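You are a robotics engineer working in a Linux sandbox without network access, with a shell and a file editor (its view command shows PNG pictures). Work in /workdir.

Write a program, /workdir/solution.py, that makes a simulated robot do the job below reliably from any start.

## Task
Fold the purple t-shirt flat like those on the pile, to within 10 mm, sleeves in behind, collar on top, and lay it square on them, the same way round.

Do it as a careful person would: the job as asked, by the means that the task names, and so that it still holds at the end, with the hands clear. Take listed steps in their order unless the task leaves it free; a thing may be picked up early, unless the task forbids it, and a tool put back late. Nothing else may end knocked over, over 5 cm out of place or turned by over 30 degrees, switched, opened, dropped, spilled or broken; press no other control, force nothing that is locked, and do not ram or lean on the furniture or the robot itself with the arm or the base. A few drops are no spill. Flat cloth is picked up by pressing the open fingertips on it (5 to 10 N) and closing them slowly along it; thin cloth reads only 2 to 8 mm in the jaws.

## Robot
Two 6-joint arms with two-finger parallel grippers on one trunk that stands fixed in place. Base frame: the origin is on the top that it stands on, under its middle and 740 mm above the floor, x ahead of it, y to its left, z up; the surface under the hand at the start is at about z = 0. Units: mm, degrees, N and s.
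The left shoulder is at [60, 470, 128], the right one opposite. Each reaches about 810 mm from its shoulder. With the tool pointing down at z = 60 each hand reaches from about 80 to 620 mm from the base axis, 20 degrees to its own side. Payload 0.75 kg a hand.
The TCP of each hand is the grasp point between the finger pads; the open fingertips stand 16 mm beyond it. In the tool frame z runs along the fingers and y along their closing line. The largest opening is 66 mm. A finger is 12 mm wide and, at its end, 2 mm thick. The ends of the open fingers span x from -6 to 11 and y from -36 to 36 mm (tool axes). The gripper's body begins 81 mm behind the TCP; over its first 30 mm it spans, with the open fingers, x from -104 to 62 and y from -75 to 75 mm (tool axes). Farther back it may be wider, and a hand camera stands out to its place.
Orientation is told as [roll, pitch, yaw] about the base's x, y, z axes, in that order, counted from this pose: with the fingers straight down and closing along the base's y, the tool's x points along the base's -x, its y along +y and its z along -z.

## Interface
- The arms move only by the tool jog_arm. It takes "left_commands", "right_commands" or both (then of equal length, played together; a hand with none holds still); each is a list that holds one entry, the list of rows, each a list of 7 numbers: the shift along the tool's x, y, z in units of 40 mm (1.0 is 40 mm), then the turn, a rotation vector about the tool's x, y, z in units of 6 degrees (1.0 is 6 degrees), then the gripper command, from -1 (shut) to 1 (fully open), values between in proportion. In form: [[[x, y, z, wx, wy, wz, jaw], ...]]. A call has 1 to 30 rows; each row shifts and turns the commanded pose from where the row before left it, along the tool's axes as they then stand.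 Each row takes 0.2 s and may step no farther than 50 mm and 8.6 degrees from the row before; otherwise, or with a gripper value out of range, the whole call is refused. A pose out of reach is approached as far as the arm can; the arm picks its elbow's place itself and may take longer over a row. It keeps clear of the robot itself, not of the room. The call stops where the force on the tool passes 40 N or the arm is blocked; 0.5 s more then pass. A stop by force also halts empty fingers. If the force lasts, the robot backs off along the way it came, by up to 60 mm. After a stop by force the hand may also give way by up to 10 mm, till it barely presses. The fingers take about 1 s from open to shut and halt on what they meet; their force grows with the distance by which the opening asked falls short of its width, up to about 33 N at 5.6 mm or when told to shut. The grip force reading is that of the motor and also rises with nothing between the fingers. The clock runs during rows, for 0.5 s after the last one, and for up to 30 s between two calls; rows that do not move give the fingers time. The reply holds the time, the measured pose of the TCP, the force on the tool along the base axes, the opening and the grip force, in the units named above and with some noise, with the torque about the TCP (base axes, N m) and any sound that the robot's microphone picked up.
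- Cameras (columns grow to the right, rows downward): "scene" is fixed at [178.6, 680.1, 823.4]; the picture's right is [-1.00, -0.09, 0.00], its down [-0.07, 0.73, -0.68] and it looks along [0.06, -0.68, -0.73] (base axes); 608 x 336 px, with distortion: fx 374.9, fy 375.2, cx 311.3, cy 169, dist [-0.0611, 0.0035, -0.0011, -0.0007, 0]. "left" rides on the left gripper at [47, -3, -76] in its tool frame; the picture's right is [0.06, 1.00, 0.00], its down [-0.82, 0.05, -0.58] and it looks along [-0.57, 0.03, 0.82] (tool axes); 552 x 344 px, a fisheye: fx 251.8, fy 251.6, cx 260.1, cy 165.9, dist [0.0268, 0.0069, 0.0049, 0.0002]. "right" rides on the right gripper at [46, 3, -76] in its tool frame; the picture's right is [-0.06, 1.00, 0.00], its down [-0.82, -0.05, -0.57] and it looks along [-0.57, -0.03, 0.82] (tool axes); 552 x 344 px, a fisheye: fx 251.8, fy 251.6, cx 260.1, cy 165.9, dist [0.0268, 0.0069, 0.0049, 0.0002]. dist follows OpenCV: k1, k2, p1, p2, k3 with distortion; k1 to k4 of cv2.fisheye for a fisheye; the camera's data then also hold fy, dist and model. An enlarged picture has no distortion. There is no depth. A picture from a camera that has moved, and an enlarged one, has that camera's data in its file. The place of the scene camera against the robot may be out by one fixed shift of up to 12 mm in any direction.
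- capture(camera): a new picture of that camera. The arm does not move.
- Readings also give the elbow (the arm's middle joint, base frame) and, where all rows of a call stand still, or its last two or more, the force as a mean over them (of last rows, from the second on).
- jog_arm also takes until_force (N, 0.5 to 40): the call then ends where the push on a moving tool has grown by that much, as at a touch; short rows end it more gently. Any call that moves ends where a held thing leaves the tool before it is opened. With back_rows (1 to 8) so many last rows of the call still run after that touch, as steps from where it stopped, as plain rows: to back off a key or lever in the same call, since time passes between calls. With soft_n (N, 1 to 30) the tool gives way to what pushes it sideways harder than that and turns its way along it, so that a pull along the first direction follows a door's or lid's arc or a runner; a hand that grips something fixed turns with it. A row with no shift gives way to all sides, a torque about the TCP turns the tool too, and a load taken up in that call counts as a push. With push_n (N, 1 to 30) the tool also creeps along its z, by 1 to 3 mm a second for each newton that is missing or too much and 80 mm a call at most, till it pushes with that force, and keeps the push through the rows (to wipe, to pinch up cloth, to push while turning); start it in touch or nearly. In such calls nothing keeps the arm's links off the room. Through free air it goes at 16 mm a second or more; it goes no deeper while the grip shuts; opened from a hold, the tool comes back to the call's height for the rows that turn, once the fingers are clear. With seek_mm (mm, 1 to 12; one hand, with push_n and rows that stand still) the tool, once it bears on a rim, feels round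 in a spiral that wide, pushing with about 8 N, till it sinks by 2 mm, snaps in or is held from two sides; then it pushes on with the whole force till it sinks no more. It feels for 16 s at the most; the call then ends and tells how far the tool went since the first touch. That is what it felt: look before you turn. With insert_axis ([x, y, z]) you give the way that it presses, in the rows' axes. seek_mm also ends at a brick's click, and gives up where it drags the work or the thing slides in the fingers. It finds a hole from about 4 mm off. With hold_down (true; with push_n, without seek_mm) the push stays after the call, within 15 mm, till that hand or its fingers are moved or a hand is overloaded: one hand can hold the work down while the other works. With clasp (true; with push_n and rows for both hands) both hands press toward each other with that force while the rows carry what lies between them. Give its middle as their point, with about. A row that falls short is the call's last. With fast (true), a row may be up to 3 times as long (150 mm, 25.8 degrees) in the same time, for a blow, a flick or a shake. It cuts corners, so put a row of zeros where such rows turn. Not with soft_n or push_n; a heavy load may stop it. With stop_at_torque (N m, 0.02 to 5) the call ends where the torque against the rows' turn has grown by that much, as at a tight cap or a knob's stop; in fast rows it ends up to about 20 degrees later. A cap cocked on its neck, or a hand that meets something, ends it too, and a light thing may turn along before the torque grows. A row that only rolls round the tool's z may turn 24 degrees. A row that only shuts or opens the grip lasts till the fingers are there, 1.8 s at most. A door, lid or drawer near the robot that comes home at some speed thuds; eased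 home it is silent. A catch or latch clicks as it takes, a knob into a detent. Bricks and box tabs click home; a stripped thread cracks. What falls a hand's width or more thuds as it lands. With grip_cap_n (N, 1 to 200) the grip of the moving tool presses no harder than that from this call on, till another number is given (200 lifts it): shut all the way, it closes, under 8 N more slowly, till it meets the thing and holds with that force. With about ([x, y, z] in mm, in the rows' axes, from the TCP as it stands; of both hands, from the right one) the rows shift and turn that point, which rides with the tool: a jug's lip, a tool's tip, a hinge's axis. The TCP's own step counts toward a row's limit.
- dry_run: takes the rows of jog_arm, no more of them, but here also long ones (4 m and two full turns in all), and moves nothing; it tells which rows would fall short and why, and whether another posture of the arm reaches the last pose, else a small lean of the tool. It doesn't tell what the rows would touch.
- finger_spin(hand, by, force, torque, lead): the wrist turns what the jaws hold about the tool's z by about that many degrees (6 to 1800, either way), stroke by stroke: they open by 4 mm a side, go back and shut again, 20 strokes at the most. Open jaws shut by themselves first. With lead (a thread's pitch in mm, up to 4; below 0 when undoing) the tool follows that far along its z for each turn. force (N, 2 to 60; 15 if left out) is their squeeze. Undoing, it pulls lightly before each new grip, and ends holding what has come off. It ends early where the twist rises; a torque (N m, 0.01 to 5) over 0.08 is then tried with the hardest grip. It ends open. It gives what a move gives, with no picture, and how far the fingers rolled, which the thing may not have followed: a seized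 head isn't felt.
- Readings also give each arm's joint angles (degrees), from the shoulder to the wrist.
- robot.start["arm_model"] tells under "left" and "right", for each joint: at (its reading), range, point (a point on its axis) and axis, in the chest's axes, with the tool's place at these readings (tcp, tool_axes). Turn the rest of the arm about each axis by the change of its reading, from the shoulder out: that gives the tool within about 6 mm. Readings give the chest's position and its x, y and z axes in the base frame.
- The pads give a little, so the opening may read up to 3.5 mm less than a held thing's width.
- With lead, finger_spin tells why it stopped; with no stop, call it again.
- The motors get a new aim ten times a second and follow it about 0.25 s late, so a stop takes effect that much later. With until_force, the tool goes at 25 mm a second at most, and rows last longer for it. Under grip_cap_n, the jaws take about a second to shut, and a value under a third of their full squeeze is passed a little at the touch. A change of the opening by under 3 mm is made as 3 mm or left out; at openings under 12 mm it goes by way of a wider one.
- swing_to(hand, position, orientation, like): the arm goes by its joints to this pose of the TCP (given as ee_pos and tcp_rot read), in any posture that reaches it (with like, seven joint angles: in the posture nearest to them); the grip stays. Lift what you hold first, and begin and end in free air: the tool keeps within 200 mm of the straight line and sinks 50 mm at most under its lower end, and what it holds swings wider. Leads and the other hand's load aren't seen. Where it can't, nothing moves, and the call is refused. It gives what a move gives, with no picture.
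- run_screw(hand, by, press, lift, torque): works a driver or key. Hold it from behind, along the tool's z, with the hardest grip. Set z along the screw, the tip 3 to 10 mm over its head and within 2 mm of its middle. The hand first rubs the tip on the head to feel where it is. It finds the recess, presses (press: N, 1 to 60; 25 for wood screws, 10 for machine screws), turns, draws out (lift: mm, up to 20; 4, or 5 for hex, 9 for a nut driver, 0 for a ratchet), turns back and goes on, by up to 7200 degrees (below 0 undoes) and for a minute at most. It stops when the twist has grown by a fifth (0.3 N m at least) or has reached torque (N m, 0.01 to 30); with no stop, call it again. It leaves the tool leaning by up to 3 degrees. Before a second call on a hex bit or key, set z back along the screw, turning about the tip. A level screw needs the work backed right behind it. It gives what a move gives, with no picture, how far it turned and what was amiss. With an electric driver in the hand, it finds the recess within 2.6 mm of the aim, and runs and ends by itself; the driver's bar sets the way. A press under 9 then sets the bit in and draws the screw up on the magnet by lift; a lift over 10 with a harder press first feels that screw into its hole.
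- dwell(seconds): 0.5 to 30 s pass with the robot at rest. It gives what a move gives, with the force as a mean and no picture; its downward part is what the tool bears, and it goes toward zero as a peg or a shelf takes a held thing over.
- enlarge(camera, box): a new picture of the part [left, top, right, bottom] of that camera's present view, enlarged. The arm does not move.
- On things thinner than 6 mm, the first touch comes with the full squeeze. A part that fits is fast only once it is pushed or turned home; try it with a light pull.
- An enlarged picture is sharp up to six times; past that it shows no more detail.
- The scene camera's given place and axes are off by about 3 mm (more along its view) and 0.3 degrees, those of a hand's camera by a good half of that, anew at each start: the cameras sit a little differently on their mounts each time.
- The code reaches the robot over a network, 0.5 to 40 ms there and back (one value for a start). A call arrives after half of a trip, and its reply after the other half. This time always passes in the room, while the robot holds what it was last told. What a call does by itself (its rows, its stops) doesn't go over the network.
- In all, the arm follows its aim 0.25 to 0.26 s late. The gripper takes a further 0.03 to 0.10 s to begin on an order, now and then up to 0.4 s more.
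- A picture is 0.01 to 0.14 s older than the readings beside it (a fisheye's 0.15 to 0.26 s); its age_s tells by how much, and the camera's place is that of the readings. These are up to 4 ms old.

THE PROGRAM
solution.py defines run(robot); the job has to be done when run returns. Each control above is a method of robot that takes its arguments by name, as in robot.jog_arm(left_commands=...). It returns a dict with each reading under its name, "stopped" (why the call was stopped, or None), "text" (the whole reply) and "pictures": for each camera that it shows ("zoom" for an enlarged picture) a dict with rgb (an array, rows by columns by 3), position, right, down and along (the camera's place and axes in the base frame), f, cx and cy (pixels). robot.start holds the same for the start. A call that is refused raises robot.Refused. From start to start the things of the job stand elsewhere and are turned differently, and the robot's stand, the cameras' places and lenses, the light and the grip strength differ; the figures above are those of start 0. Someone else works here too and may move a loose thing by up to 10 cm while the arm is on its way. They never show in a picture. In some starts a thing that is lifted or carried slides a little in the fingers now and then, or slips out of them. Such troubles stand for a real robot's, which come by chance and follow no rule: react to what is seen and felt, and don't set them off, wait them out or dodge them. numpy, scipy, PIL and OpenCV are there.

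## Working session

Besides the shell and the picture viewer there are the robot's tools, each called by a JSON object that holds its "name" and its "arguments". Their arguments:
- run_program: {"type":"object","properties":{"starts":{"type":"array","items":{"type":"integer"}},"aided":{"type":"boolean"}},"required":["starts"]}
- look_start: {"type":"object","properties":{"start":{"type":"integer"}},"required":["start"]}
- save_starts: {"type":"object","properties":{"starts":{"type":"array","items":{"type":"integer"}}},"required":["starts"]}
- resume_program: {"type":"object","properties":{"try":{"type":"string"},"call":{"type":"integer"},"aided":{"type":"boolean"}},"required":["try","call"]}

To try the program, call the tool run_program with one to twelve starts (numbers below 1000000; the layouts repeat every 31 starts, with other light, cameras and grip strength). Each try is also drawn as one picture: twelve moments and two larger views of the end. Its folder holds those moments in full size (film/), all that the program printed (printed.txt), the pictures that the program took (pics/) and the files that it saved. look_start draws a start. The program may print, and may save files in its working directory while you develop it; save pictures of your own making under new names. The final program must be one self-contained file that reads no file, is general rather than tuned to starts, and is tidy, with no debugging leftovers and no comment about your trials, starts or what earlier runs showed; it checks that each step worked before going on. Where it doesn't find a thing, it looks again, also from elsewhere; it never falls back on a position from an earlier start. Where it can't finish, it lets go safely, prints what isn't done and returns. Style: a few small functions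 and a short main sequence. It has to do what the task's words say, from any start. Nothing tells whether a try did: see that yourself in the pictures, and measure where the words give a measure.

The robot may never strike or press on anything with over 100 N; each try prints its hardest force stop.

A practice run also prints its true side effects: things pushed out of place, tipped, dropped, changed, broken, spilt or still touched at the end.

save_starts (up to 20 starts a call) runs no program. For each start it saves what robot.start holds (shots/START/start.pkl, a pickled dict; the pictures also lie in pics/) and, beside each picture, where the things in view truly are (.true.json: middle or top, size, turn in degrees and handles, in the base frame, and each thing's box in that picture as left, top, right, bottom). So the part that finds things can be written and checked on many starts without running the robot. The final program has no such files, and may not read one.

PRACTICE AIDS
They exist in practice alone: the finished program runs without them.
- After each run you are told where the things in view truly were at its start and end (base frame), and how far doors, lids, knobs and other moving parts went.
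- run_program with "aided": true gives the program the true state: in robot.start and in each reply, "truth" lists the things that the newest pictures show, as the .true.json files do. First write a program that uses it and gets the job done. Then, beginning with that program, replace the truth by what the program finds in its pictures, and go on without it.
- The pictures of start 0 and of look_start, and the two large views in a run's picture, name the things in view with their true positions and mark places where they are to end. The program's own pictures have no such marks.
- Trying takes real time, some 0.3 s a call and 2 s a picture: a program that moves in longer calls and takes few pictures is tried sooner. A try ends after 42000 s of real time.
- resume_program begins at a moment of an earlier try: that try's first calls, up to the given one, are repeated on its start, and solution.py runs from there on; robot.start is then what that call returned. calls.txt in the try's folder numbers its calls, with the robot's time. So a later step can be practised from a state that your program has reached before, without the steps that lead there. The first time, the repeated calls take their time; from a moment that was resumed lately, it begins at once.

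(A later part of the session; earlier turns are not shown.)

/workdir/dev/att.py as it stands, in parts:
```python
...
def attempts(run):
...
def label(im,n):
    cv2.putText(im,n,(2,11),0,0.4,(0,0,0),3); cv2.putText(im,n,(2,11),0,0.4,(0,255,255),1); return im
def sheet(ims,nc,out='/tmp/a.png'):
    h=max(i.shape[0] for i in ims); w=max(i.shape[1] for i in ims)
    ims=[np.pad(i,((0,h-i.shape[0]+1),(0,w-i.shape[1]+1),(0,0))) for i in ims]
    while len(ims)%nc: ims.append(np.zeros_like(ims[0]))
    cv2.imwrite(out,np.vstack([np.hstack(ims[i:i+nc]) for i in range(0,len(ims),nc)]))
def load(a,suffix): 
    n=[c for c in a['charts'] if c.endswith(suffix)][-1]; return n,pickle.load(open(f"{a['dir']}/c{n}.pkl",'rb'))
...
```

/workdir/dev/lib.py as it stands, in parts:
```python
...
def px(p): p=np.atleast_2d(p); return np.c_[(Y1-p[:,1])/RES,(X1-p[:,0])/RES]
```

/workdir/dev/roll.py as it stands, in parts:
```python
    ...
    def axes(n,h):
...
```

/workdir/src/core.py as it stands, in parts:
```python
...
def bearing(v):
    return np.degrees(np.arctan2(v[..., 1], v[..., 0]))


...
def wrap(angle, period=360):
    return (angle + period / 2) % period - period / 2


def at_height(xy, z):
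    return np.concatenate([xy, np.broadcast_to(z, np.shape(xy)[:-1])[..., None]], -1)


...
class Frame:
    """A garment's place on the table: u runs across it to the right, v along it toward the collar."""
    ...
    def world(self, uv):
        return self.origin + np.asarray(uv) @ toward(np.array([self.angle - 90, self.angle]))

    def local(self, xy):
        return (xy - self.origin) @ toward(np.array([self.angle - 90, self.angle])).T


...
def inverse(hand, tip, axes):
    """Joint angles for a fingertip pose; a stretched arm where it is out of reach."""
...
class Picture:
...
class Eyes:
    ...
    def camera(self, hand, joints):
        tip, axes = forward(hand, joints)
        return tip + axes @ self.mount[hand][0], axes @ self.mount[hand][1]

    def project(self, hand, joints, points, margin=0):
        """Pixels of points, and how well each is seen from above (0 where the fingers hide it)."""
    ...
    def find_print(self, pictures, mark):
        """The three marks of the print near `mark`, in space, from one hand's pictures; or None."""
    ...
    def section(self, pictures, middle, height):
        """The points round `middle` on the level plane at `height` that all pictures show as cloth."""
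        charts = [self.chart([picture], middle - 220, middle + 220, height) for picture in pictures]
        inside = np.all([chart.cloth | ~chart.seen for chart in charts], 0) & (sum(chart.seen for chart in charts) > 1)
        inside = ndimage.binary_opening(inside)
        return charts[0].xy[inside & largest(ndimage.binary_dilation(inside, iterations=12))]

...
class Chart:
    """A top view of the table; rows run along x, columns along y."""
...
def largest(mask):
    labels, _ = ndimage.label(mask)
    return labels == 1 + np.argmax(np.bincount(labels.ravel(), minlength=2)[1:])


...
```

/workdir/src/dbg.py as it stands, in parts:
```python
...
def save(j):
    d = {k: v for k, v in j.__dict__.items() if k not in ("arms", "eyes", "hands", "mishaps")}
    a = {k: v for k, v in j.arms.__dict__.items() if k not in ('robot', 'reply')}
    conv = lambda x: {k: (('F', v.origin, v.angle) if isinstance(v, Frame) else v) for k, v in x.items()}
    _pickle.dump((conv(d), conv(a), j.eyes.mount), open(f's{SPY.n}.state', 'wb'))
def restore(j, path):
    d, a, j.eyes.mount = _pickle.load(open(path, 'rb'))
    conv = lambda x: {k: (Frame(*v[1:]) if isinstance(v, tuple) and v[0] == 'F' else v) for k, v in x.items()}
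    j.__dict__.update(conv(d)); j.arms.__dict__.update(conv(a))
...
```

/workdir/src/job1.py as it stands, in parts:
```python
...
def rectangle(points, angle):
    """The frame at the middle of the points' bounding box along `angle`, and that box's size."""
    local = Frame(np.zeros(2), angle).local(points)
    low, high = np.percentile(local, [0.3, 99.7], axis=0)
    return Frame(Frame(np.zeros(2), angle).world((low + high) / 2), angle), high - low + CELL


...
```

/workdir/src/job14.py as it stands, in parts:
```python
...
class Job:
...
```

```bash
cd /workdir/dev; cat hull.py | head -40; ls ../runs/037_start9 | head -70 | tr '\n' ' '; grep -n -A42 "_package after" ../runs/037_start9/log.txt | head -45 | cut -c1-260
```

```text
import sys,glob,pickle,numpy as np,cv2,sim,re,os
S=sim.load()
def ends(run,starts):
    for s in starts:
        r=run
        if '/' in str(s): r,s=s.split('/')
        d=f'/workdir/runs/{r}_start{s}'
        for f in sorted(glob.glob(d+'/c*_end.pkl')):
            c=pickle.load(open(f,'rb')); k=os.path.basename(f)[1:3]
            class R: start=pickle.load(open(f'/workdir/shots/0/start.pkl','rb'))
            R.start=dict(R.start); j=S.Job(R)
            import json
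            for h in S.HANDS:
                J=json.load(open(f'{d}/pics/000_{h}.json' if os.path.exists(f'{d}/pics/000_{h}.json') else f'/workdir/shots/{s}/pics/000_{h}.json'))
                j.eyes.lens[h]={**J,'f':J.get('f',J.get('fx'))}
            S.restore(j,f"{d}/s{c['call']}.state")
            yield s,k,c,j,[S.Picture(*p) for p in pickle.load(open(f'{d}/p{k}.pkl','rb'))]
if __name__=='__main__':
    ims=[]
    for s,k,c,j,P in ends(sys.argv[1],sys.argv[2:]):
        pile,top=j.arms.pile,j.arms.pile_top; sc=1.3
        px=lambda uv:np.c_[(uv[:,0]+140)*sc,(150-uv[:,1])*sc].round().astype(np.int32)
        row=[]
        for p in P:
            cam=j.eyes.camera(p.hand,p.joints+j.arms.offset[p.hand])[0]; row.append((np.r_[pile.local(cam[:2]),cam[2]]).round().astype(int).tolist())
        print(s,k,'cams',row,'neck',pile.local(np.array(c['truth']['neck'][:2])).round(),c['truth']['neck'][2]-62)
        uu,vv=np.meshgrid(np.arange(280*sc)/sc-140,150-np.arange(300*sc)/sc); W=pile.world(np.stack([uu,vv],-1))
        # stitched by nearest camera
        best=np.full(uu.shape,1e9); im=np.zeros((*uu.shape,3),np.uint8)
        for p in P:
            q=p.joints+j.arms.offset[p.hand]; pix,qu=j.eyes.project(p.hand,q,S.at_height(W.reshape(-1,2),top+12)); cam=j.eyes.camera(p.hand,q)[0]
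            dist=np.where(qu>0,S.norm(W.reshape(-1,2)-cam[:2]),1e9).reshape(uu.shape); m=dist<best
            im[m]=cv2.remap(p.rgb,pix.reshape(*uu.shape,2).astype(np.float32),None,cv2.INTER_LINEAR)[m][:,::-1]; best[m]=dist[m]
        for dz,col in ((-30,(255,255,255)),(0,(0,0,255)),(7,(0,255,255)),(13,(0,255,0)),(22,(255,200,0)),(32,(255,0,255))):
            pts=j.eyes.section(P,pile.origin,top+dz)
            if len(pts)<10: continue
            L=pile.local(pts); print('   dz',dz,'u',np.round([L[:,0].min(),L[:,0].max()]),'v',np.round([L[:,1].min(),L[:,1].max()]),'size',np.round(np.ptp(L,axis=0)+1),'fill %.2f'%(len(L)*4/np.prod(np.ptp(L,axis=0)+1)))
            m=np.zeros(uu.shape,np.uint8); 
            for x in px(L): cv2.circle(m,tuple(x),2,1,-1)
            if dz in (0,13,32): cv2.polylines(im,cv2.findContours(cv2.erode(m,None),cv2.RETR_EXTERNAL,cv2.CHAIN_APPROX_NONE)[0],True,col,1)
c01_heap.pkl c02_loosen.pkl c03_rope.pkl c04_corners.pkl c05_shoulders.pkl c06_smooth.pkl c07_sleeve.pkl c08_corner.pkl c09_sleeve.pkl c10_corner.pkl c11_package.pkl c12_endr.pkl c13_end.pkl c14_heap.pkl c15_loosen.pkl c16_rope.pkl c17_corners.pkl c18_rope.pkl c19_corners.pkl c20_heap.pkl c21_shoulders.pkl c22_rope.pkl c23_corners.pkl c24_rope.pkl c25_corners.pkl c26_rope.pkl c27_corners.pkl c28_rope.pkl c29_corners.pkl c30_loosen.pkl c31_rope.pkl c32_corners.pkl c33_rope.pkl c34_corners.pkl c35_rope.pkl c36_loosen.pkl c37_rope.pkl c38_corners.pkl c39_loosen.pkl c40_rope.pkl c41_corners.pkl c42_rope.pkl c43_corners.pkl c44_hem.pkl c45_shoulders.pkl c46_smooth.pkl c47_sleeve.pkl c48_corner.pkl c49_sleeve.pkl c50_corner.pkl c51_package.pkl c52_endr.pkl c53_end.pkl calls.txt film film.png log.txt p11.pkl p13.pkl p51.pkl p53.pkl pics printed.txt s107.state s115.state s128.state s141.state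 s154.state s166.state s184.state 218:== chart 11_package after call 192 {'centre': [232.0, 206.0, 14.0], 'top_z': 49.0, 'own_corners': [[129.0, 208.0, 9.0], [154.0, 250.0, 24.0], [254.0, 247.0, 13.0], [213.0, 163.0, 15.0]], 'lies_open': 0.25, 'neck': [122.0, 238.0, 3.0]}
219-package 8572 turn -2.5 width 180 180 length 208 neck [ -9.9 203.9]
220-#193 take<disagreement<find_package<transfer t=341.5 dt=6.3 real=4 | l p=[288, 511, 299] F=[-1, 0, -3] gap=65.9 | r p=[294, 130, 203] F=[-3, -5, 0] gap=64.0
221-== chart 12_endr after call 194 {'centre': [232.0, 206.0, 14.0], 'top_z': 49.0, 'own_corners': [[129.0, 208.0, 9.0], [154.0, 250.0, 24.0], [254.0, 247.0, 13.0], [213.0, 163.0, 15.0]], 'lies_open': 0.25, 'neck': [122.0, 238.0, 3.0]}
222-disagreement [ 1.6 -1.5] ends [ -89.5 -119.1]
223-touch 58 {'left': (array([309., 249.]), 339, array([  93., -145.,   81.,   36.,   40.,  -15.]), array([-92.,  35.,  70.,  23.,  45., -30.])), 'right': (array([263., 123.]), 339, array([ 130., -280.,   81.,   36.,   27.,   33.]), array([ 30., -24., 150.,  4
224-#195 touch<pinch<transfer<retry t=347.7 dt=6.2 real=4 | l p=[343, 242, 68] F=[1, -1, 2] gap=57.0 | r p=[292, 106, 58] F=[2, 1, 2] gap=55.1
225-#196 touch<pinch<transfer<retry t=348.8 dt=1.1 real=5 | l p=[337, 243, 36] F=[2, 0, 2] gap=57.0 | r p=[287, 111, 29] F=[1, 0, 2] gap=55.1
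226-lag {'left': array([-0.9,  0.4,  1.5]), 'right': array([ 1.7,  0.6, -0.1])}
227-#197 pinch<transfer<retry<fold t=350.9 dt=2.1 real=45 | l p=[317, 247, 21] F=[7, -1, 9] gap=7.3 | r p=[271, 120, 17] F=[3, 1, 5] gap=7.3
228-   snap pinch left 198
229-   snap pinch right 199
230-   out {'left': array([2., 2.]), 'right': array([-4.,  7.])}
231-#200 follow<transfer<retry t=355.7 dt=4.8 real=121 | l p=[298, -83, 308] F=[-3, 7, -4] gap=6.2 | r p=[342, -226, 305] F=[-3, -2, -2] gap=6.8
232-   off {'left': [-5.0, -1.0, 1.0], 'right': [1.0, -2.0, -1.0]}
233-   snap hang left 201
234-   snap hang right 202
235-   snap peek zoom 203
236-#204 follow<transfer<retry t=358.8 dt=3.1 real=85 | l p=[96, -144, 102] F=[1, -1, 2] gap=6.2 | r p=[134, -288, 94] F=[-3, 0, 0] gap=6.5
237-   off {'left': [6.0, -0.0, 5.0], 'right': [3.0, -2.0, -2.0]}
238-   snap held left 205
239-   snap held right 206
240-#207 rise<release<transfer<retry t=360.8 dt=2.0 real=47 | l p=[70, -151, 218] F=[1, 9, -4] gap=30.0 | r p=[115, -293, 213] F=[0, 0, -2] gap=30.0
241-#208 take<edge_pictures<inspect<attempt t=365.8 dt=5.0 real=3 | l p=[290, 512, 301] F=[3, 0, 2] gap=30.0 | r p=[194, -49, 276] F=[0, -7, -3] gap=64.0
242-#210 take<edge_pictures<inspect<attempt t=367.8 dt=2.0 real=1 | r p=[246, -249, 331] F=[-1, 3, 2] gap=64.0
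243-#212 take<edge_pictures<inspect<attempt t=369.5 dt=1.7 real=1 | r p=[181, -108, 346] F=[0, -4, -4] gap=64.0
244-#214 take<edge_pictures<inspect<attempt t=376.0 dt=6.5 real=4 | r p=[252, -116, 266] F=[3, 3, 1] gap=64.0
245-#215 take<edge_pictures<inspect<attempt t=377.5 dt=1.5 real=1 | r p=[267, -119, 274] F=[3, 2, 1] gap=64.0
246-#217 take<edge_pictures<inspect<attempt t=379.4 dt=1.9 real=1 | r p=[76, -176, 305] F=[3, 2, 1] gap=64.0
247-#219 take<edge_pictures<inspect<attempt t=382.5 dt=3.1 real=2 | r p=[224, -369, 302] F=[2, 0, 2] gap=64.0
248-#221 take<edge_pictures<inspect<attempt t=385.0 dt=2.5 real=2 | r p=[364, -93, 253] F=[-6, -4, -2] gap=64.0
249-#223 take<edge_pictures<inspect<attempt t=388.6 dt=3.6 real=2 | r p=[-10, -159, 345] F=[-1, 3, 3] gap=64.0
250-== chart 13_end after call 224 {'centre': [172.0, -200.0, 77.0], 'top_z': 103.0, 'own_corners': [[262.0, -131.0, 68.0], [238.0, -191.0, 69.0], [208.0, -153.0, 89.0], [210.0, -217.0, 76.0]], 'lies_open': 0.28, 'neck': [290.0, -178.0, 64.0]}
251-JUDGE foot [ 88.6 108.6 117.3] body [ 87.9 106.7 116.4] far 111 collar 28 turn -9.8 fill 0.913 z [26.4 29.7 28.7]
252-ERRORS {'width': 1.07, 'length': 0.71, 'place': 1.04, 'squareness': 0.79, 'height': 0.81, 'collar': 0.93, 'turn': 1.23} Sun Jan  3 20:48:52 2027
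253-ATTEMPT Sun Jan  3 20:48:52 2027 {'GRIP_DEPTH': 33, 'GRIP_INSET': 23, 'CORNER_CREASE': 66, 'HEM_SHORT': 15}
254-bench Frame(origin=array([505.,  95.]), angle=160) Frame(origin=array([445., 155.]), angle=180) -20
255-#225 take<cover<look<look_round t=392.2 dt=3.6 real=2 | l p=[337, 248, 436] F=[-5, 2, -7] gap=65.9 | r p=[288, -516, 302] F=[-3, 2, -3] gap=64.0
256-#227 take<cover<look<look_round t=394.2 dt=2.0 real=1 | l p=[205, 320, 371] F=[2, 0, 3] gap=65.9
257-Letting go: the shirt is not in view
258-#229 recover<find_shirt<attempt t=398.6 dt=4.4 real=3 | l p=[292, 511, 302] F=[4, 0, 2] gap=65.9
259-#230 recover<find_shirt<attempt t=400.1 dt=1.5 real=1 | r p=[292, -518, 303] F=[2, -1, 2] gap=64.0
260-touch 51 {'right': (array([ 257., -224.]), 15, array([345., 230.,  60.,   0.,   0.,   0.,   0.]), array([ 66.,  56.,  47.,  21.,  20., -55.]))}
--
944:== chart 51_package after call 719 {'centre': [231.0, 192.0, 16.0], 'top_z': 49.0, 'own_corners': [[135.0, 202.0, 14.0], [146.0, 238.0, 19.0], [263.0, 210.0, 13.0], [214.0, 159.0, 27.0]], 'lies_open': 0.25, 'neck': [123.0, 223.0, 2.0]}
```

```bash
cd /workdir/dev; cat > lays.py <<'E'
from att import *
import sim,json; S=sim.load()
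def job(d,call):
    class R: start=dict(pickle.load(open('/workdir/shots/0/start.pkl','rb'))); Refused=KeyError
    j=S.Job(R); s=d.split('start')[-1]
    for h in S.HANDS:
        J=json.load(open(f'{d}/pics/000_{h}.json' if os.path.exists(f'{d}/pics/000_{h}.json') else f'/workdir/shots/{s}/pics/000_{h}.json')); j.eyes.lens[h]={**J,'f':J.get('f',J.get('fx'))}
    S.restore(j,f'{d}/s{call}.state'); return j
def lays(runs):
    out=[]
    for run in runs:
        f=f'/tmp/lays{run}.pkl'
        if not os.path.exists(f):
            L=[]
            for a in attempts(run):
                if not(a['pack'] and 'judge' in a): continue
                d=a['dir']; n,c=load(a,'package'); j=job(d,c['call']); P=[S.Picture(*p) for p in pickle.load(open(f"{d}/p{n.split('_')[0]}.pkl",'rb'))]
                ln=c['lines'][0]; F=S.Frame(ln[0],S.bearing(ln[1]-ln[0])); a['F']=(F.origin,F.angle)
                a['sec']={z:F.local(j.eyes.section(P,ln.mean(0),z)) for z in(3,12,25)}; K=np.array(c['truth']['own_corners']+[c['truth']['neck']]); a['K']=np.c_[F.local(K[:,:2]),K[:,2]]
                n,c=load(a,'corner'); K=np.array(c['truth']['own_corners']+[c['truth']['neck']]); a['K0']=F.local(K[:,:2]); a['pattern']=F.local(c['lines'][0])
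                ch=S.Chart(c['corner'],c['rgb'],c['seen']); a['strip']=F.local(ch.xy[S.largest(ch.cloth)])
                n,c=load(a,'end'); j=job(d,c['call']); P=[S.Picture(*p) for p in pickle.load(open(f"{d}/p{n.split('_')[0]}.pkl",'rb'))]; pile=j.arms.pile; a['pile']=(pile.origin,pile.angle)
                a['end']={z:pile.local(j.eyes.section(P,pile.origin,j.arms.pile_top+z)) for z in(2,13,22)}; K=np.array(c['truth']['own_corners']+[c['truth']['neck']]); a['K1']=np.c_[pile.local(K[:,:2]),K[:,2]]
                a['truth']=c['truth']; a['ptruth']=c['pile']; a['run']=run; a['name']=f"{run[1:]}/{a['start']}#{a['k']}"; L.append(a)
            pickle.dump(L,open(f,'wb'))
        out+=pickle.load(open(f,'rb'))
    return out
def outline(im,pts,px,col):
    m=np.zeros(im.shape[:2],np.uint8); p=px(pts); ok=(p>=0).all(1)&(p[:,0]<m.shape[1])&(p[:,1]<m.shape[0]); m[p[ok,1],p[ok,0]]=1
    cv2.polylines(im,cv2.findContours(cv2.morphologyEx(m,cv2.MORPH_CLOSE,np.ones((4,4))),cv2.RETR_EXTERNAL,cv2.CHAIN_APPROX_NONE)[0],True,col,1)
if __name__=='__main__':
    ims=[]; sc=.8; px=lambda uv:np.c_[(uv[:,0]+125)*sc,(145-uv[:,1])*sc].round().astype(int)
    for a in lays(sys.argv[1:]):
        im=np.full((int(290*sc),int(250*sc),3),255,np.uint8); cv2.rectangle(im,*map(tuple,px(np.array([[-94.5,114.5],[94.5,-114.5]]))),(0,200,0))
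        T=lambda p:p[:,:2]*[-1,1]+[0,-105]
        outline(im,T(a['strip']),px,(200,200,200)); outline(im,T(a['sec'][12]),px,(255,0,0)); outline(im,a['end'][13],px,(0,0,255))
        for p in px(T(a['K'])): cv2.circle(im,tuple(p),2,(255,0,0),-1)
        for p in px(a['K1']): cv2.circle(im,tuple(p),2,(0,0,255),-1)
        ims.append(label(im,a['name']+' t%.0f'%a['judge']['turn']))
    sheet(ims,8)
E
time python3 lays.py 035 037; python3 -c "
import pickle;a=pickle.load(open('/tmp/lays037.pkl','rb'))[0];print(a['truth']);print(a['ptruth'])"
```

```text
{'name': 'purple choir t-shirt', 'centre': [288.0, -109.0, 79.0], 'corners': [[205.0, -16.0, 77.0], [199.0, -206.0, 80.0], [403.0, -195.0, 68.0], [415.0, -38.0, 68.0]], 'top_z': 102.0, 'own_corners': [[387.0, -69.0, 66.0], [382.0, -152.0, 70.0], [312.0, -73.0, 83.0], [311.0, -147.0, 92.0]], 'lies_open': 0.28, 'neck': [410.0, -116.0, 64.0]}
{'name': 'folded purple t-shirt', 'centre': [303.0, -111.0, 52.0], 'size': [189.0, 229.0, 21.0], 'yaw': -89.0, 'tilt': 0, 'foot_top_z': [42.0, 62.0]}
real	0m21.539s
user	0m19.593s
sys	0m0.643s
```

View /tmp/a.png

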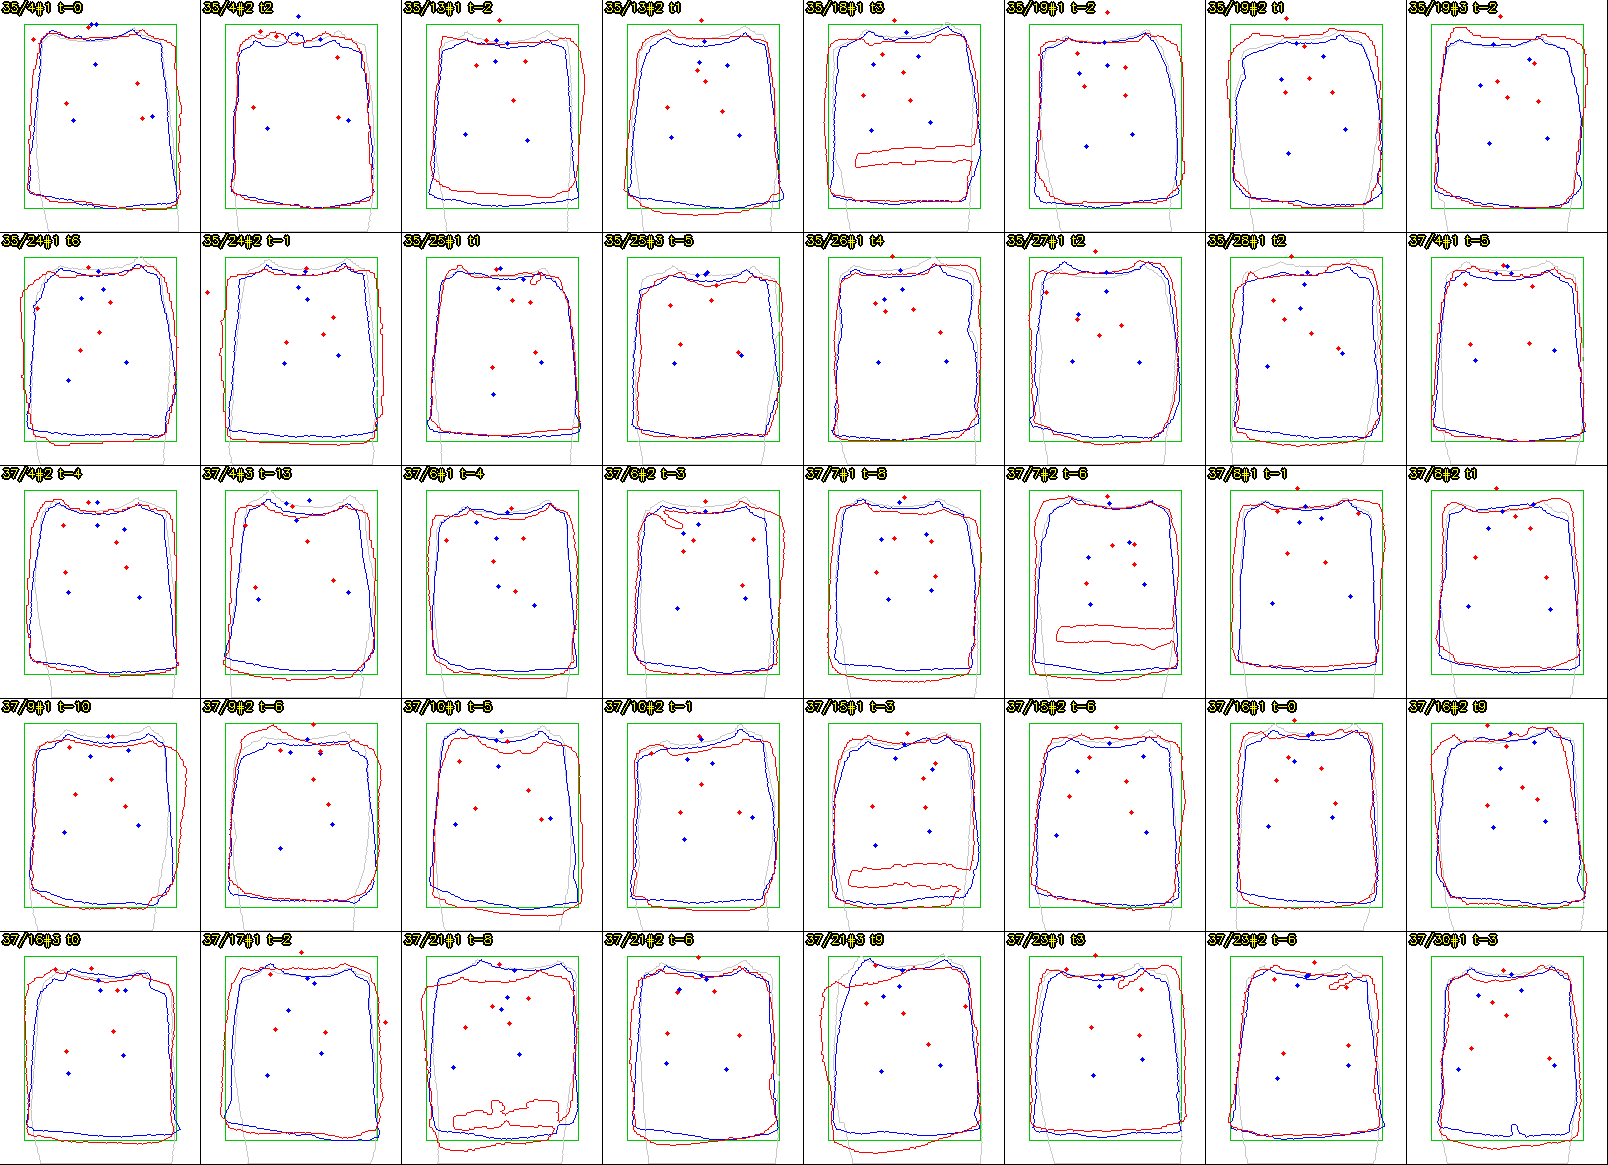

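```bash
cd /workdir/dev; cat > t35.py <<'E'
from lays import *
np.set_printoptions(precision=2,suppress=True,linewidth=200)
R=[];L=lays(['035','037'])
for a in L:
    d=a['dir']; n,c=load(a,'end'); j=job(d,c['call']); P=[S.Picture(*p) for p in pickle.load(open(f"{d}/p{n.split('_')[0]}.pkl",'rb'))]; pile=j.arms.pile
    m=j.eyes.find_print(P,np.append(pile.origin,j.arms.pile_top+22)); M=pile.local(m[:,:2]); J=a['judge']
    pt=a['ptruth']; TF=S.Frame(np.array(pt['centre'][:2]),pt['yaw']+90); neck=TF.local(np.array(a['truth']['neck'][:2])); cen=TF.local(np.array(a['truth']['centre'][:2]))
    u,v=a['end'][13].T; sl=np.polyfit(v[abs(v)<80],u[abs(v)<80],1)
    C=TF.local(np.array(a['truth']['corners'])[:,:2])
    print(a['name'].ljust(8),'neck',a['K1'][4].round(),neck.round(),'col %3.0f turn %5.1f far %3.0f vmax %3.0f %3.0f'%(J['collar'],J['turn'],J['far'],v.max(),a['end'][2][:,1].max()),'note',M[0].round(),'let',M[1:].mean(0).round(),'%.0f'%S.bearing(M[2]-M[1]),'lean %.1f'%-np.degrees(sl[0]),'pile',TF.local(pile.origin).round(),'%.1f'%S.wrap(pile.angle-TF.angle),'top',a['truth']['top_z']-62,'cen',cen.round(),a['truth']['centre'][2]-62)
    R.append([*a['K1'][4,:2],*M[0],*M[1:].mean(0),S.bearing(M[2]-M[1]),-np.degrees(sl[0]),J['collar'],J['far'],v.max(),S.wrap(pile.angle-TF.angle),*neck,J['turn']])
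R=np.array(R); np.save('/tmp/R2.npy',R)
def fit(y,*c):
    X=np.c_[np.ones(len(R)),R[:,list(c)]]; k=np.linalg.lstsq(X,R[:,y],rcond=None)[0]; print(y,c,k,(R[:,y]-X@k).std().round(1),R[:,y].std().round(1))
for c in((8,),(2,),(2,4),(2,4,6),(2,4,7),(2,7)): fit(0,*c)
for c in((9,),(3,),(3,5),(10,),(3,10)): fit(1,*c)
print((R[:,8]-R[:,0]).mean(),(R[:,8]-R[:,0]).std(),R.mean(0))
E
python3 t35.py
```

```text
35/4#1   neck [-15. 111.  64.] [  0. 115.] col  -2 turn  -0.5 far 122 vmax 110 119 note [-3.  1.] let [ -3. -53.] 1 lean -1.7 pile [10.  3.] -2.5 top 40.0 cen [  6. -11.] 15.0
35/4#2   neck [-31. 100.  71.] [-17. 104.] col -12 turn   2.1 far 116 vmax 107 115 note [-9. -4.] let [ -5. -59.] 2 lean 3.7 pile [11.  3.] -2.0 top 47.0 cen [ -0. -12.] 18.0
35/13#1  neck [ -4. 120.  59.] [  3. 115.] col   6 turn  -1.7 far 126 vmax 101 111 note [4. 6.] let [ -1. -49.] 2 lean -3.6 pile [ 3. -5.] -1.9 top 39.0 cen [3. 1.] 16.0
35/13#2  neck [ -2. 119.  64.] [  6. 114.] col   2 turn   0.8 far 119 vmax 109 121 note [ 3. -5.] let [  5. -54.] 2 lean -1.5 pile [ 4. -5.] -2.1 top 39.0 cen [ -0. -19.] 15.0
35/18#1  neck [-13. 120.  58.] [ -7. 119.] col  -1 turn   3.0 far 128 vmax 104 116 note [5. 3.] let [  8. -45.] 4 lean -1.7 pile [ 4. -1.] -1.3 top 36.0 cen [-6. -4.] 15.0
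35/19#1  neck [  2. 130.  49.] [  7. 124.] col   6 turn  -2.5 far 129 vmax 105 115 note [4. 8.] let [ -3. -44.] 3 lean 0.9 pile [ 2. -6.] -1.1 top 38.0 cen [ 4. -6.] 15.0
35/19#2  neck [-24. 122.  63.] [-20. 117.] col  -6 turn   0.7 far 123 vmax 112 120 note [-3.  2.] let [ -5. -52.] 4 lean 3.5 pile [ 2. -6.] -1.0 top 41.0 cen [ -0. -10.] 15.0
35/19#3  neck [ -9. 125.  58.] [ -4. 119.] col   1 turn  -1.5 far 126 vmax 113 123 note [-2.  7.] let [ -5. -49.] 1 lean -3.3 pile [ 2. -6.] -1.4 top 41.0 cen [  4. -13.] 17.0
35/24#1  neck [-15. 102.  64.] [-17. 109.] col -12 turn   5.6 far 114 vmax 107 117 note [-1. -6.] let [  5. -61.] 6 lean 3.2 pile [2. 8.] 2.3 top 42.0 cen [ -1. -13.] 15.0
35/24#2  neck [  6. 102.  64.] [  4. 109.] col   8 turn  -1.1 far 113 vmax 105 117 note [ 6. -4.] let [  4. -63.] 0 lean -0.3 pile [1. 7.] 1.9 top 32.0 cen [ -0. -14.] 12.0
35/25#1  neck [ -7. 100.  64.] [ -2. 107.] col  -4 turn   1.2 far 119 vmax 107 112 note [-1. -2.] let [ -0. -55.] 3 lean 4.0 pile [3. 7.] -1.1 top 44.0 cen [ 4. -8.] 18.0
35/25#3  neck [16. 79. 65.] [21. 86.] col  20 turn  -4.9 far 111 vmax  98 105 note [14. -9.] let [  3. -63.] 1 lean -2.5 pile [2. 7.] -2.6 top 44.0 cen [  4. -13.] 17.0
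35/26#1  neck [-15. 116.  63.] [-14. 114.] col -17 turn   4.5 far 119 vmax 108 119 note [-6. -4.] let [ -3. -54.] 7 lean 1.8 pile [-0. -2.] -0.5 top 40.0 cen [  2. -12.] 16.0
35/27#1  neck [-13. 122.  53.] [-15. 123.] col  -7 turn   2.3 far 134 vmax 113 123 note [-2. 10.] let [  0. -39.] 4 lean 3.3 pile [-2.  0.] 0.1 top 39.0 cen [-7. -8.] 16.0
35/28#1  neck [-18. 116.  59.] [-19. 121.] col -12 turn   2.1 far 122 vmax 109 122 note [-6. -0.] let [ -6. -52.] 5 lean 4.8 pile [2. 5.] 1.3 top 38.0 cen [ -0. -15.] 15.0
37/4#1   neck [ -6. 105.  64.] [  7. 107.] col  14 turn  -5.1 far 116 vmax 105 115 note [ 3. -3.] let [ -2. -59.] -4 lean -3.2 pile [8. 2.] -2.5 top 40.0 cen [ -2. -15.] 17.0
37/4#2   neck [-14. 100.  64.] [ -3. 103.] col   0 turn  -3.6 far 119 vmax 105 113 note [-7. -2.] let [-11. -55.] -2 lean -1.8 pile [8. 2.] -2.0 top 39.0 cen [ -0. -13.] 17.0
37/4#3   neck [-12.  95.  64.] [ 2. 98.] col  24 turn -12.6 far 110 vmax 100 108 note [  4. -10.] let [-18. -59.] -1 lean 1.4 pile [8. 3.] -3.1 top 40.0 cen [ -3. -19.] 15.0
37/6#1   neck [11. 93. 64.] [ 8. 95.] col  21 turn  -3.8 far 108 vmax  99 105 note [ 15. -13.] let [  9. -67.] -1 lean 1.8 pile [-4.  2.] -0.4 top 42.0 cen [  2. -19.] 17.0
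37/6#2   neck [  2. 102.  64.] [  0. 104.] col   7 turn  -2.8 far 110 vmax 103 116 note [ 4. -9.] let [ -2. -64.] 2 lean -3.3 pile [-4.  2.] -1.0 top 41.0 cen [  5. -14.] 17.0
37/7#1   neck [ -0. 107.  64.] [  5. 108.] col  10 turn  -7.6 far 111 vmax 101 115 note [ -3. -10.] let [-15. -62.] -2 lean -3.5 pile [-2.  2.] -3.9 top 40.0 cen [ -4. -19.] 14.0
37/7#2   neck [  3. 107.  64.] [  8. 109.] col  14 turn  -6.2 far 113 vmax 110 117 note [ 4. -8.] let [ -7. -59.] -0 lean -5.8 pile [-2.  2.] -3.7 top 40.0 cen [ -4. -18.] 16.0
37/8#1   neck [-12. 117.  59.] [ -5. 118.] col  -7 turn  -0.8 far 124 vmax 105 115 note [-8.  3.] let [-10. -51.] 2 lean -1.4 pile [-1.  1.] -3.9 top 34.0 cen [-1. -0.] 15.0
37/8#2   neck [-13. 117.  54.] [ -7. 118.] col  -8 turn   0.6 far 128 vmax 107 118 note [-7.  8.] let [ -6. -47.] 2 lean 0.2 pile [-2.  0.] -4.0 top 39.0 cen [-1. -3.] 17.0
37/9#1   neck [14. 99. 64.] [ 16. 105.] col  28 turn  -9.8 far 111 vmax  97 108 note [14. -8.] let [ -5. -62.] 0 lean -3.2 pile [1. 6.] -0.5 top 41.0 cen [  5. -15.] 15.0
37/9#2   neck [ 14. 113.  58.] [ 19. 118.] col  15 turn  -6.4 far 119 vmax 115 122 note [ 5. -0.] let [ -6. -55.] -2 lean -0.6 pile [2. 5.] -1.3 top 36.0 cen [ 9. -1.] 15.0
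37/10#1  neck [ 7. 92. 66.] [13. 94.] col  16 turn  -5.0 far 110 vmax 101 109 note [  6. -13.] let [  1. -62.] -3 lean 2.0 pile [5. 3.] -1.3 top 38.0 cen [  7. -22.] 16.0
37/10#2  neck [-5. 99. 64.] [  2. 102.] col   7 turn  -1.2 far 112 vmax  97 109 note [  4. -11.] let [  4. -62.] -0 lean -2.0 pile [4. 3.] -1.8 top 44.0 cen [ -1. -16.] 17.0
37/15#1  neck [  4. 103.  64.] [  7. 104.] col   8 turn  -2.7 far 108 vmax 102 110 note [  3. -13.] let [ -0. -66.] -1 lean -5.3 pile [1. 1.] -1.1 top 38.0 cen [ -0. -18.] 16.0
37/15#2  neck [ 13. 111.  64.] [ 15. 113.] col  17 turn  -5.9 far 117 vmax 103 111 note [ 5. -5.] let [ -1. -56.] -4 lean -4.6 pile [-1.  3.] -1.2 top 45.0 cen [  2. -13.] 16.0
37/16#1  neck [-15. 118.  64.] [ -6. 113.] col  -4 turn  -0.1 far 121 vmax 109 121 note [-1. -2.] let [ -6. -53.] 5 lean 1.9 pile [ 3. -6.] -3.1 top 41.0 cen [ -2. -12.] 18.0
37/16#2  neck [-25. 112.  64.] [-17. 107.] col -23 turn   9.4 far 120 vmax 112 123 note [-9. -4.] let [  8. -50.] 3 lean 10.5 pile [ 4. -6.] -2.0 top 43.0 cen [  3. -17.] 17.0
37/16#3  neck [-11. 101.  66.] [-5. 96.] col  -3 turn   0.2 far  97 vmax 100 102 note [ -4. -23.] let [ -2. -77.] 0 lean -0.3 pile [ 3. -5.] -1.9 top 35.0 cen [ -1. -20.] 14.0
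37/17#1  neck [ -0. 120.  61.] [  1. 117.] col  -3 turn  -1.7 far 124 vmax 108 116 note [-4.  3.] let [ -9. -51.] 3 lean -1.3 pile [ 1. -3.] -0.0 top 40.0 cen [ 3. -8.] 12.0
37/21#1  neck [ -4. 106.  64.] [-4. 98.] col  13 turn  -8.0 far 106 vmax  99 109 note [  4. -11.] let [-15. -69.] 4 lean -1.4 pile [-0. -8.] -0.1 top 43.0 cen [ -6. -26.] 16.0
37/21#2  neck [ -6. 114.  64.] [ -6. 106.] col   7 turn  -5.9 far 114 vmax 103 115 note [ 3. -0.] let [-14. -62.] 4 lean 0.8 pile [ 0. -8.] -0.2 top 37.0 cen [ -2. -19.] 16.0
37/21#3  neck [-37. 103.  66.] [-37.  96.] col -36 turn   8.7 far 111 vmax 104 112 note [-17.  -5.] let [-10. -64.] 12 lean 6.3 pile [-0. -7.] 0.2 top 42.0 cen [ -5. -25.] 17.0
37/23#1  neck [-12. 116.  59.] [ -9. 117.] col -11 turn   3.1 far 125 vmax 105 115 note [-6.  6.] let [ -1. -50.] 3 lean 1.3 pile [1. 0.] -1.0 top 35.0 cen [ 2. -2.] 15.0
37/23#2  neck [ 10. 107.  64.] [ 13. 107.] col  13 turn  -5.5 far 119 vmax 105 115 note [ 4. -1.] let [ -4. -54.] -2 lean -3.3 pile [1. 0.] -0.8 top 43.0 cen [  2. -11.] 17.0
37/30#1  neck [-5. 98. 64.] [ -5. 100.] col   7 turn  -2.8 far 108 vmax 105 117 note [  5. -14.] let [ -3. -66.] 3 lean 1.1 pile [1. 3.] 0.5 top 43.0 cen [  1. -23.] 18.0
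0 (8,) [-7.89  0.79] 6.7 12.3
0 (2,) [-6.74  1.59] 6.7 12.3
0 (2, 4) [-7.41  1.65 -0.19] 6.6 12.3
0 (2, 4, 6) [-5.14  1.36 -0.14 -1.14] 5.9 12.3
0 (2, 4, 7) [-6.76  1.33 -0.02 -1.06] 5.9 12.3
0 (2, 7) [-6.7   1.32 -1.07] 5.9 12.3
1 (9,) [-18.78   1.09] 6.6 10.5
1 (3,) [112.54   1.12] 6.9 10.5
1 (3, 5) [137.51   0.67   0.47] 6.7 10.5
1 (10,) [-41.7    1.43] 8.3 10.5
1 (3, 10) [40.42  0.89  0.68] 6.4 10.5
8.394027770079253 7.204900903097025 [ -5.99 108.52   0.47  -3.59  -3.29 -56.87   1.72  -0.08   2.4  117.05 105.26  -1.3   -1.49 108.7   -1.64]
```

```bash
cd /workdir/dev; cat > t36.py <<'E'
from lays import *
d='/workdir/runs/037_start16'
import subprocess
a=[a for a in lays(['037']) if a['name']=='37/16#3'][0]
calls=[int(x) for x in re.findall(r'#(\d+) take<edge_pictures<find_pile_again',a['text'])]; c2=[int(x) for x in re.findall(r'#(\d+) take<edge_pictures<inspect',a['text'])]
print(calls,c2); print(sorted(os.listdir(d+'/pics'))[-40:])
E
python3 t36.py
```

```text
[776, 778, 780, 782] [807, 809, 811, 813, 815, 817, 819, 821]
['836_left.json', '836_left.png', '838_left.json', '838_left.png', '840_left.json', '840_left.png', '842_left.json', '842_left.png', '844_right.json', '844_right.png', '848_left.json', '848_left.png', '849_right.json', '849_right.png', '851_left.json', '851_left.png', '852_right.json', '852_right.png', '853_zoom.json', '853_zoom.png', '855_left.json', '855_left.png', '856_right.json', '856_right.png', '859_right.json', '859_right.png', '861_right.json', '861_right.png', '863_right.json', '863_right.png', '865_right.json', '865_right.png', '867_right.json', '867_right.png', '869_right.json', '869_right.png', '871_right.json', '871_right.png', '873_right.json', '873_right.png']
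```

```bash
cd /workdir/dev; ls ../runs/037_start16/pics | grep png | sed -n '/^82/p;/^83/p' | tr '\n' ' '; cat > t36.py <<'E'
from lays import *
d='/workdir/runs/037_start16'
j=job(d,822); pile=j.arms.pile; top=j.arms.pile_top; print(top)
def pic(f):
    J=json.load(open(f[:-3]+'json')); h='right' if 'right' in f else 'left'
    J0=json.load(open(f'{d}/pics/000_{h}.json')); st=pickle.load(open('/workdir/shots/16/start.pkl','rb'))
    class R: start=st; Refused=KeyError
    place,turn=S.Job(R).eyes.mount[h]; axes=np.c_[J['right'],J['down'],J['along']]@turn.T
    return S.Picture(h,S.inverse(h,J['position']-axes@place,axes),cv2.imread(f)[:,:,::-1].copy())
F=[f for f in sorted(glob.glob(d+'/pics/8[23]*_right.png'))][-4:]+sorted(glob.glob(d+'/pics/8[56]*_right.png'))[2:4]
ims=[]
for f in F:
    p=pic(f); sc=1.5; uu,vv=np.meshgrid(np.arange(280*sc)/sc-140,150-np.arange(300*sc)/sc); W=pile.world(np.stack([uu,vv],-1)); q=p.joints+j.arms.offset[p.hand]
    pix,qu=j.eyes.project(p.hand,q,S.at_height(W.reshape(-1,2),top)); cam=j.eyes.camera(p.hand,q)[0]
    im=cv2.remap(p.rgb,pix.reshape(*uu.shape,2).astype(np.float32),None,cv2.INTER_CUBIC)[:,:,::-1]; im=(255*np.clip(im/255.*1.25,0,1)**.7).astype(np.uint8).copy()
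    cv2.rectangle(im,(int(45.5*sc),int(35.5*sc)),(int(234.5*sc),int(264.5*sc)),(0,200,0)); ims.append(label(im,f[-13:]+str(np.r_[pile.local(cam[:2]),cam[2]].round())))
sheet(ims,3)
E
python3 t36.py
```

```text
820_left.png 821_right.png 823_left.png 824_right.png 827_right.png 829_right.png 831_right.png 833_right.png 836_left.png 838_left.png 62.44494404809032
```

View /tmp/a.png

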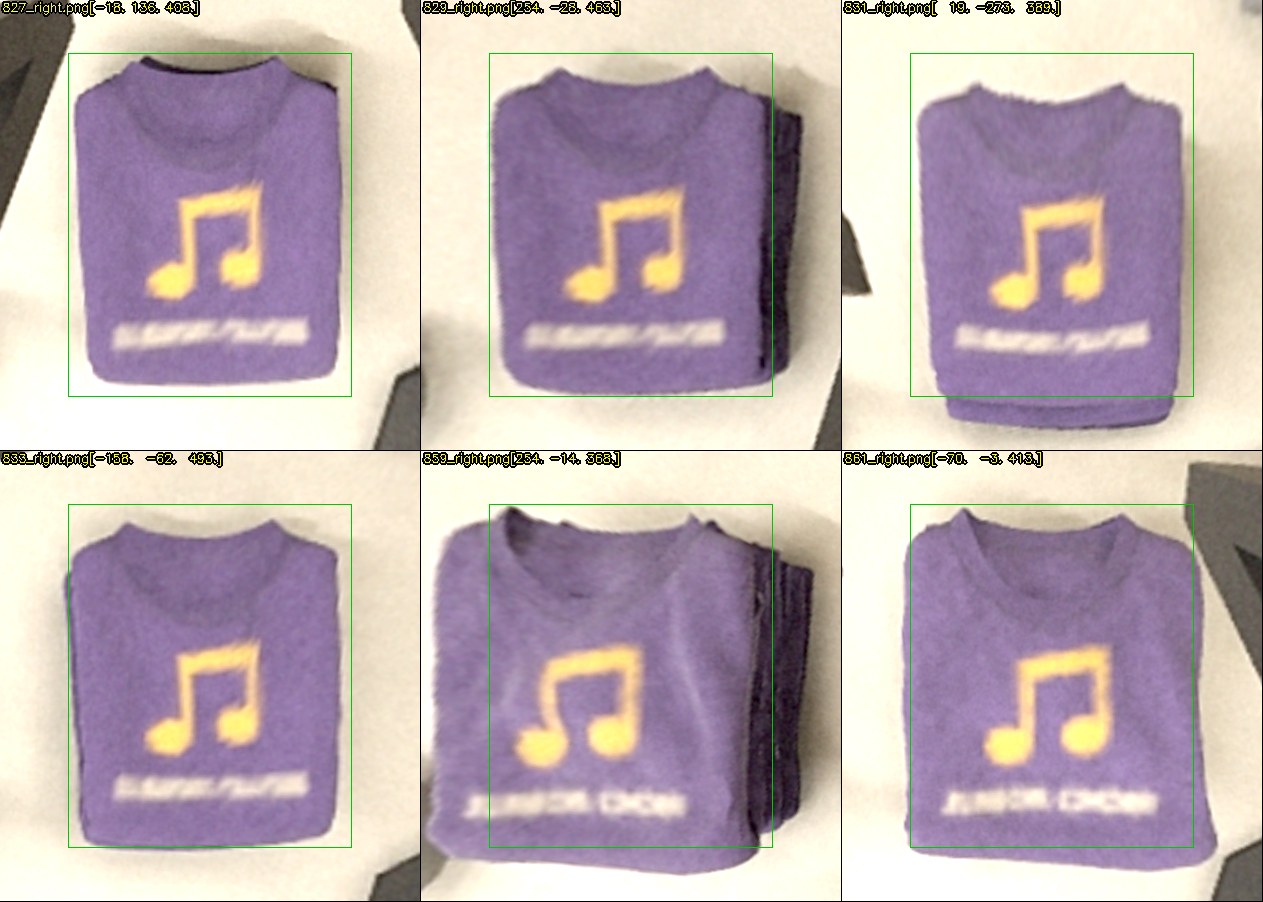

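```bash
cd /workdir/dev; python3 - <<'E'
import pickle,collections
T=pickle.load(open('truth.pkl','rb'))
C=collections.Counter()
for n in range(31):
    for t in T[n]:
        if 'size' in t: C[t['name'],tuple(t['size']),t['centre'][2],tuple(t.get('foot_top_z',()))]+=1
for k,v in sorted(C.items()): print(k,v)
print([t for t in T[0] if 'shirt' in t['name']])
E
ls /workdir/start0/pics /workdir/shots/0/pics; cat /workdir/shots/0/pics/000_scene.true.json | head -c 2500
```

```text
('folded purple t-shirt', (189.0, 229.0, 21.0), 10.0, (-2.0, 22.0)) 26
('folded purple t-shirt', (189.0, 229.0, 21.0), 31.0, (18.0, 43.0)) 27
('folded purple t-shirt', (189.0, 229.0, 21.0), 52.0, (42.0, 62.0)) 31
('music book', (228.0, 302.0, 16.0), 8.0, (0.0, 16.0)) 27
('music book', (228.0, 302.0, 16.0), 24.0, (16.0, 32.0)) 27
('pencil', (170.0, 8.0, 7.0), 3.0, (0.0, 7.0)) 5
('stock box', (130.0, 85.0, 55.0), 28.0, (0.0, 55.0)) 15
[{'name': 'purple choir t-shirt', 'centre': [145.0, 159.0, 30.0], 'corners': [[143.0, 288.0, 18.0], [36.0, 163.0, 2.0], [106.0, 68.0, 35.0], [238.0, 123.0, 49.0]], 'top_z': 78.0, 'own_corners': [[108.0, 162.0, 2.0], [103.0, 220.0, 2.0], [94.0, 180.0, 23.0], [178.0, 168.0, 1.0]], 'lies_open': 0.21, 'neck': [162.0, 229.0, 3.0], 'box': [311, 204, 389, 286]}, {'name': 'folded purple t-shirt', 'centre': [180.0, -184.0, 52.0], 'size': [189.0, 229.0, 21.0], 'yaw': -77.0, 'tilt': 0, 'foot_top_z': [42.0, 62.0], 'box': [303, 115, 380, 159]}, {'name': 'folded purple t-shirt', 'centre': [180.0, -181.0, 31.0], 'size': [189.0, 229.0, 21.0], 'yaw': -76.0, 'tilt': 0, 'foot_top_z': [18.0, 43.0], 'box': [304, 134, 381, 165]}, {'name': 'folded purple t-shirt', 'centre': [187.0, -183.0, 10.0], 'size': [189.0, 229.0, 21.0], 'yaw': -78.0, 'tilt': 0, 'foot_top_z': [-2.0, 22.0], 'box': [303,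 136, 377, 168]}]
/workdir/shots/0/pics:
000_left.json
000_left.png
000_left.true.json
000_right.json
000_right.png
000_right.true.json
000_scene.json
000_scene.png
000_scene.true.json

/workdir/start0/pics:
000_left.json
000_left.png
000_right.json
000_right.png
000_scene.json
000_scene.png
{"time_s": 0.0, "things": [{"name": "purple choir t-shirt", "centre": [145.0, 159.0, 30.0], "corners": [[143.0, 288.0, 18.0], [36.0, 163.0, 2.0], [106.0, 68.0, 35.0], [238.0, 123.0, 49.0]], "top_z": 78.0, "own_corners": [[108.0, 162.0, 2.0], [103.0, 220.0, 2.0], [94.0, 180.0, 23.0], [178.0, 168.0, 1.0]], "lies_open": 0.21, "neck": [162.0, 229.0, 3.0], "box": [311, 204, 389, 286]}, {"name": "music book", "centre": [557.0, -403.0, 24.0], "size": [228.0, 302.0, 16.0], "yaw": -1.0, "tilt": 0, "foot_top_z": [16.0, 32.0], "box": [193, 68, 276, 126]}, {"name": "music book", "centre": [558.0, -403.0, 8.0], "size": [228.0, 302.0, 16.0], "yaw": -1.0, "tilt": 0, "foot_top_z": [0.0, 16.0], "box": [194, 77, 276, 129]}, {"name": "stock box", "centre": [630.0, 500.0, 28.0], "size": [130.0, 85.0, 55.0], "yaw": -95.0, "tilt": 0, "foot_top_z": [0.0, 55.0], "box": [80, 316, 139, 344]}, {"name": "folded purple t-shirt", "centre": [180.0, -184.0, 52.0], "size": [189.0, 229.0, 21.0], "yaw": -77.0, "tilt": 0, "foot_top_z": [42.0, 62.0], "box": [303, 115, 380, 159]}, {"name": "folded purple t-shirt", "centre": [180.0, -181.0, 31.0], "size": [189.0, 229.0, 21.0], "yaw": -76.0, "tilt": 0, "foot_top_z": [18.0, 43.0], "box": [304, 134, 381, 165]}, {"name": "folded purple t-shirt", "centre": [187.0, -183.0, 10.0], "size": [189.0, 229.0, 21.0], "yaw": -78.0, "tilt": 0, "foot_top_z": [-2.0, 22.0], "box": [303, 136, 377, 168]}, {"name": "pencil", "centre": [645.0, 680.0, 3.0], "size": [170.0, 8.0, 7.0], "yaw": -60.0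, "tilt": 0, "foot_top_z": [0.0, 7.0]}]}
```

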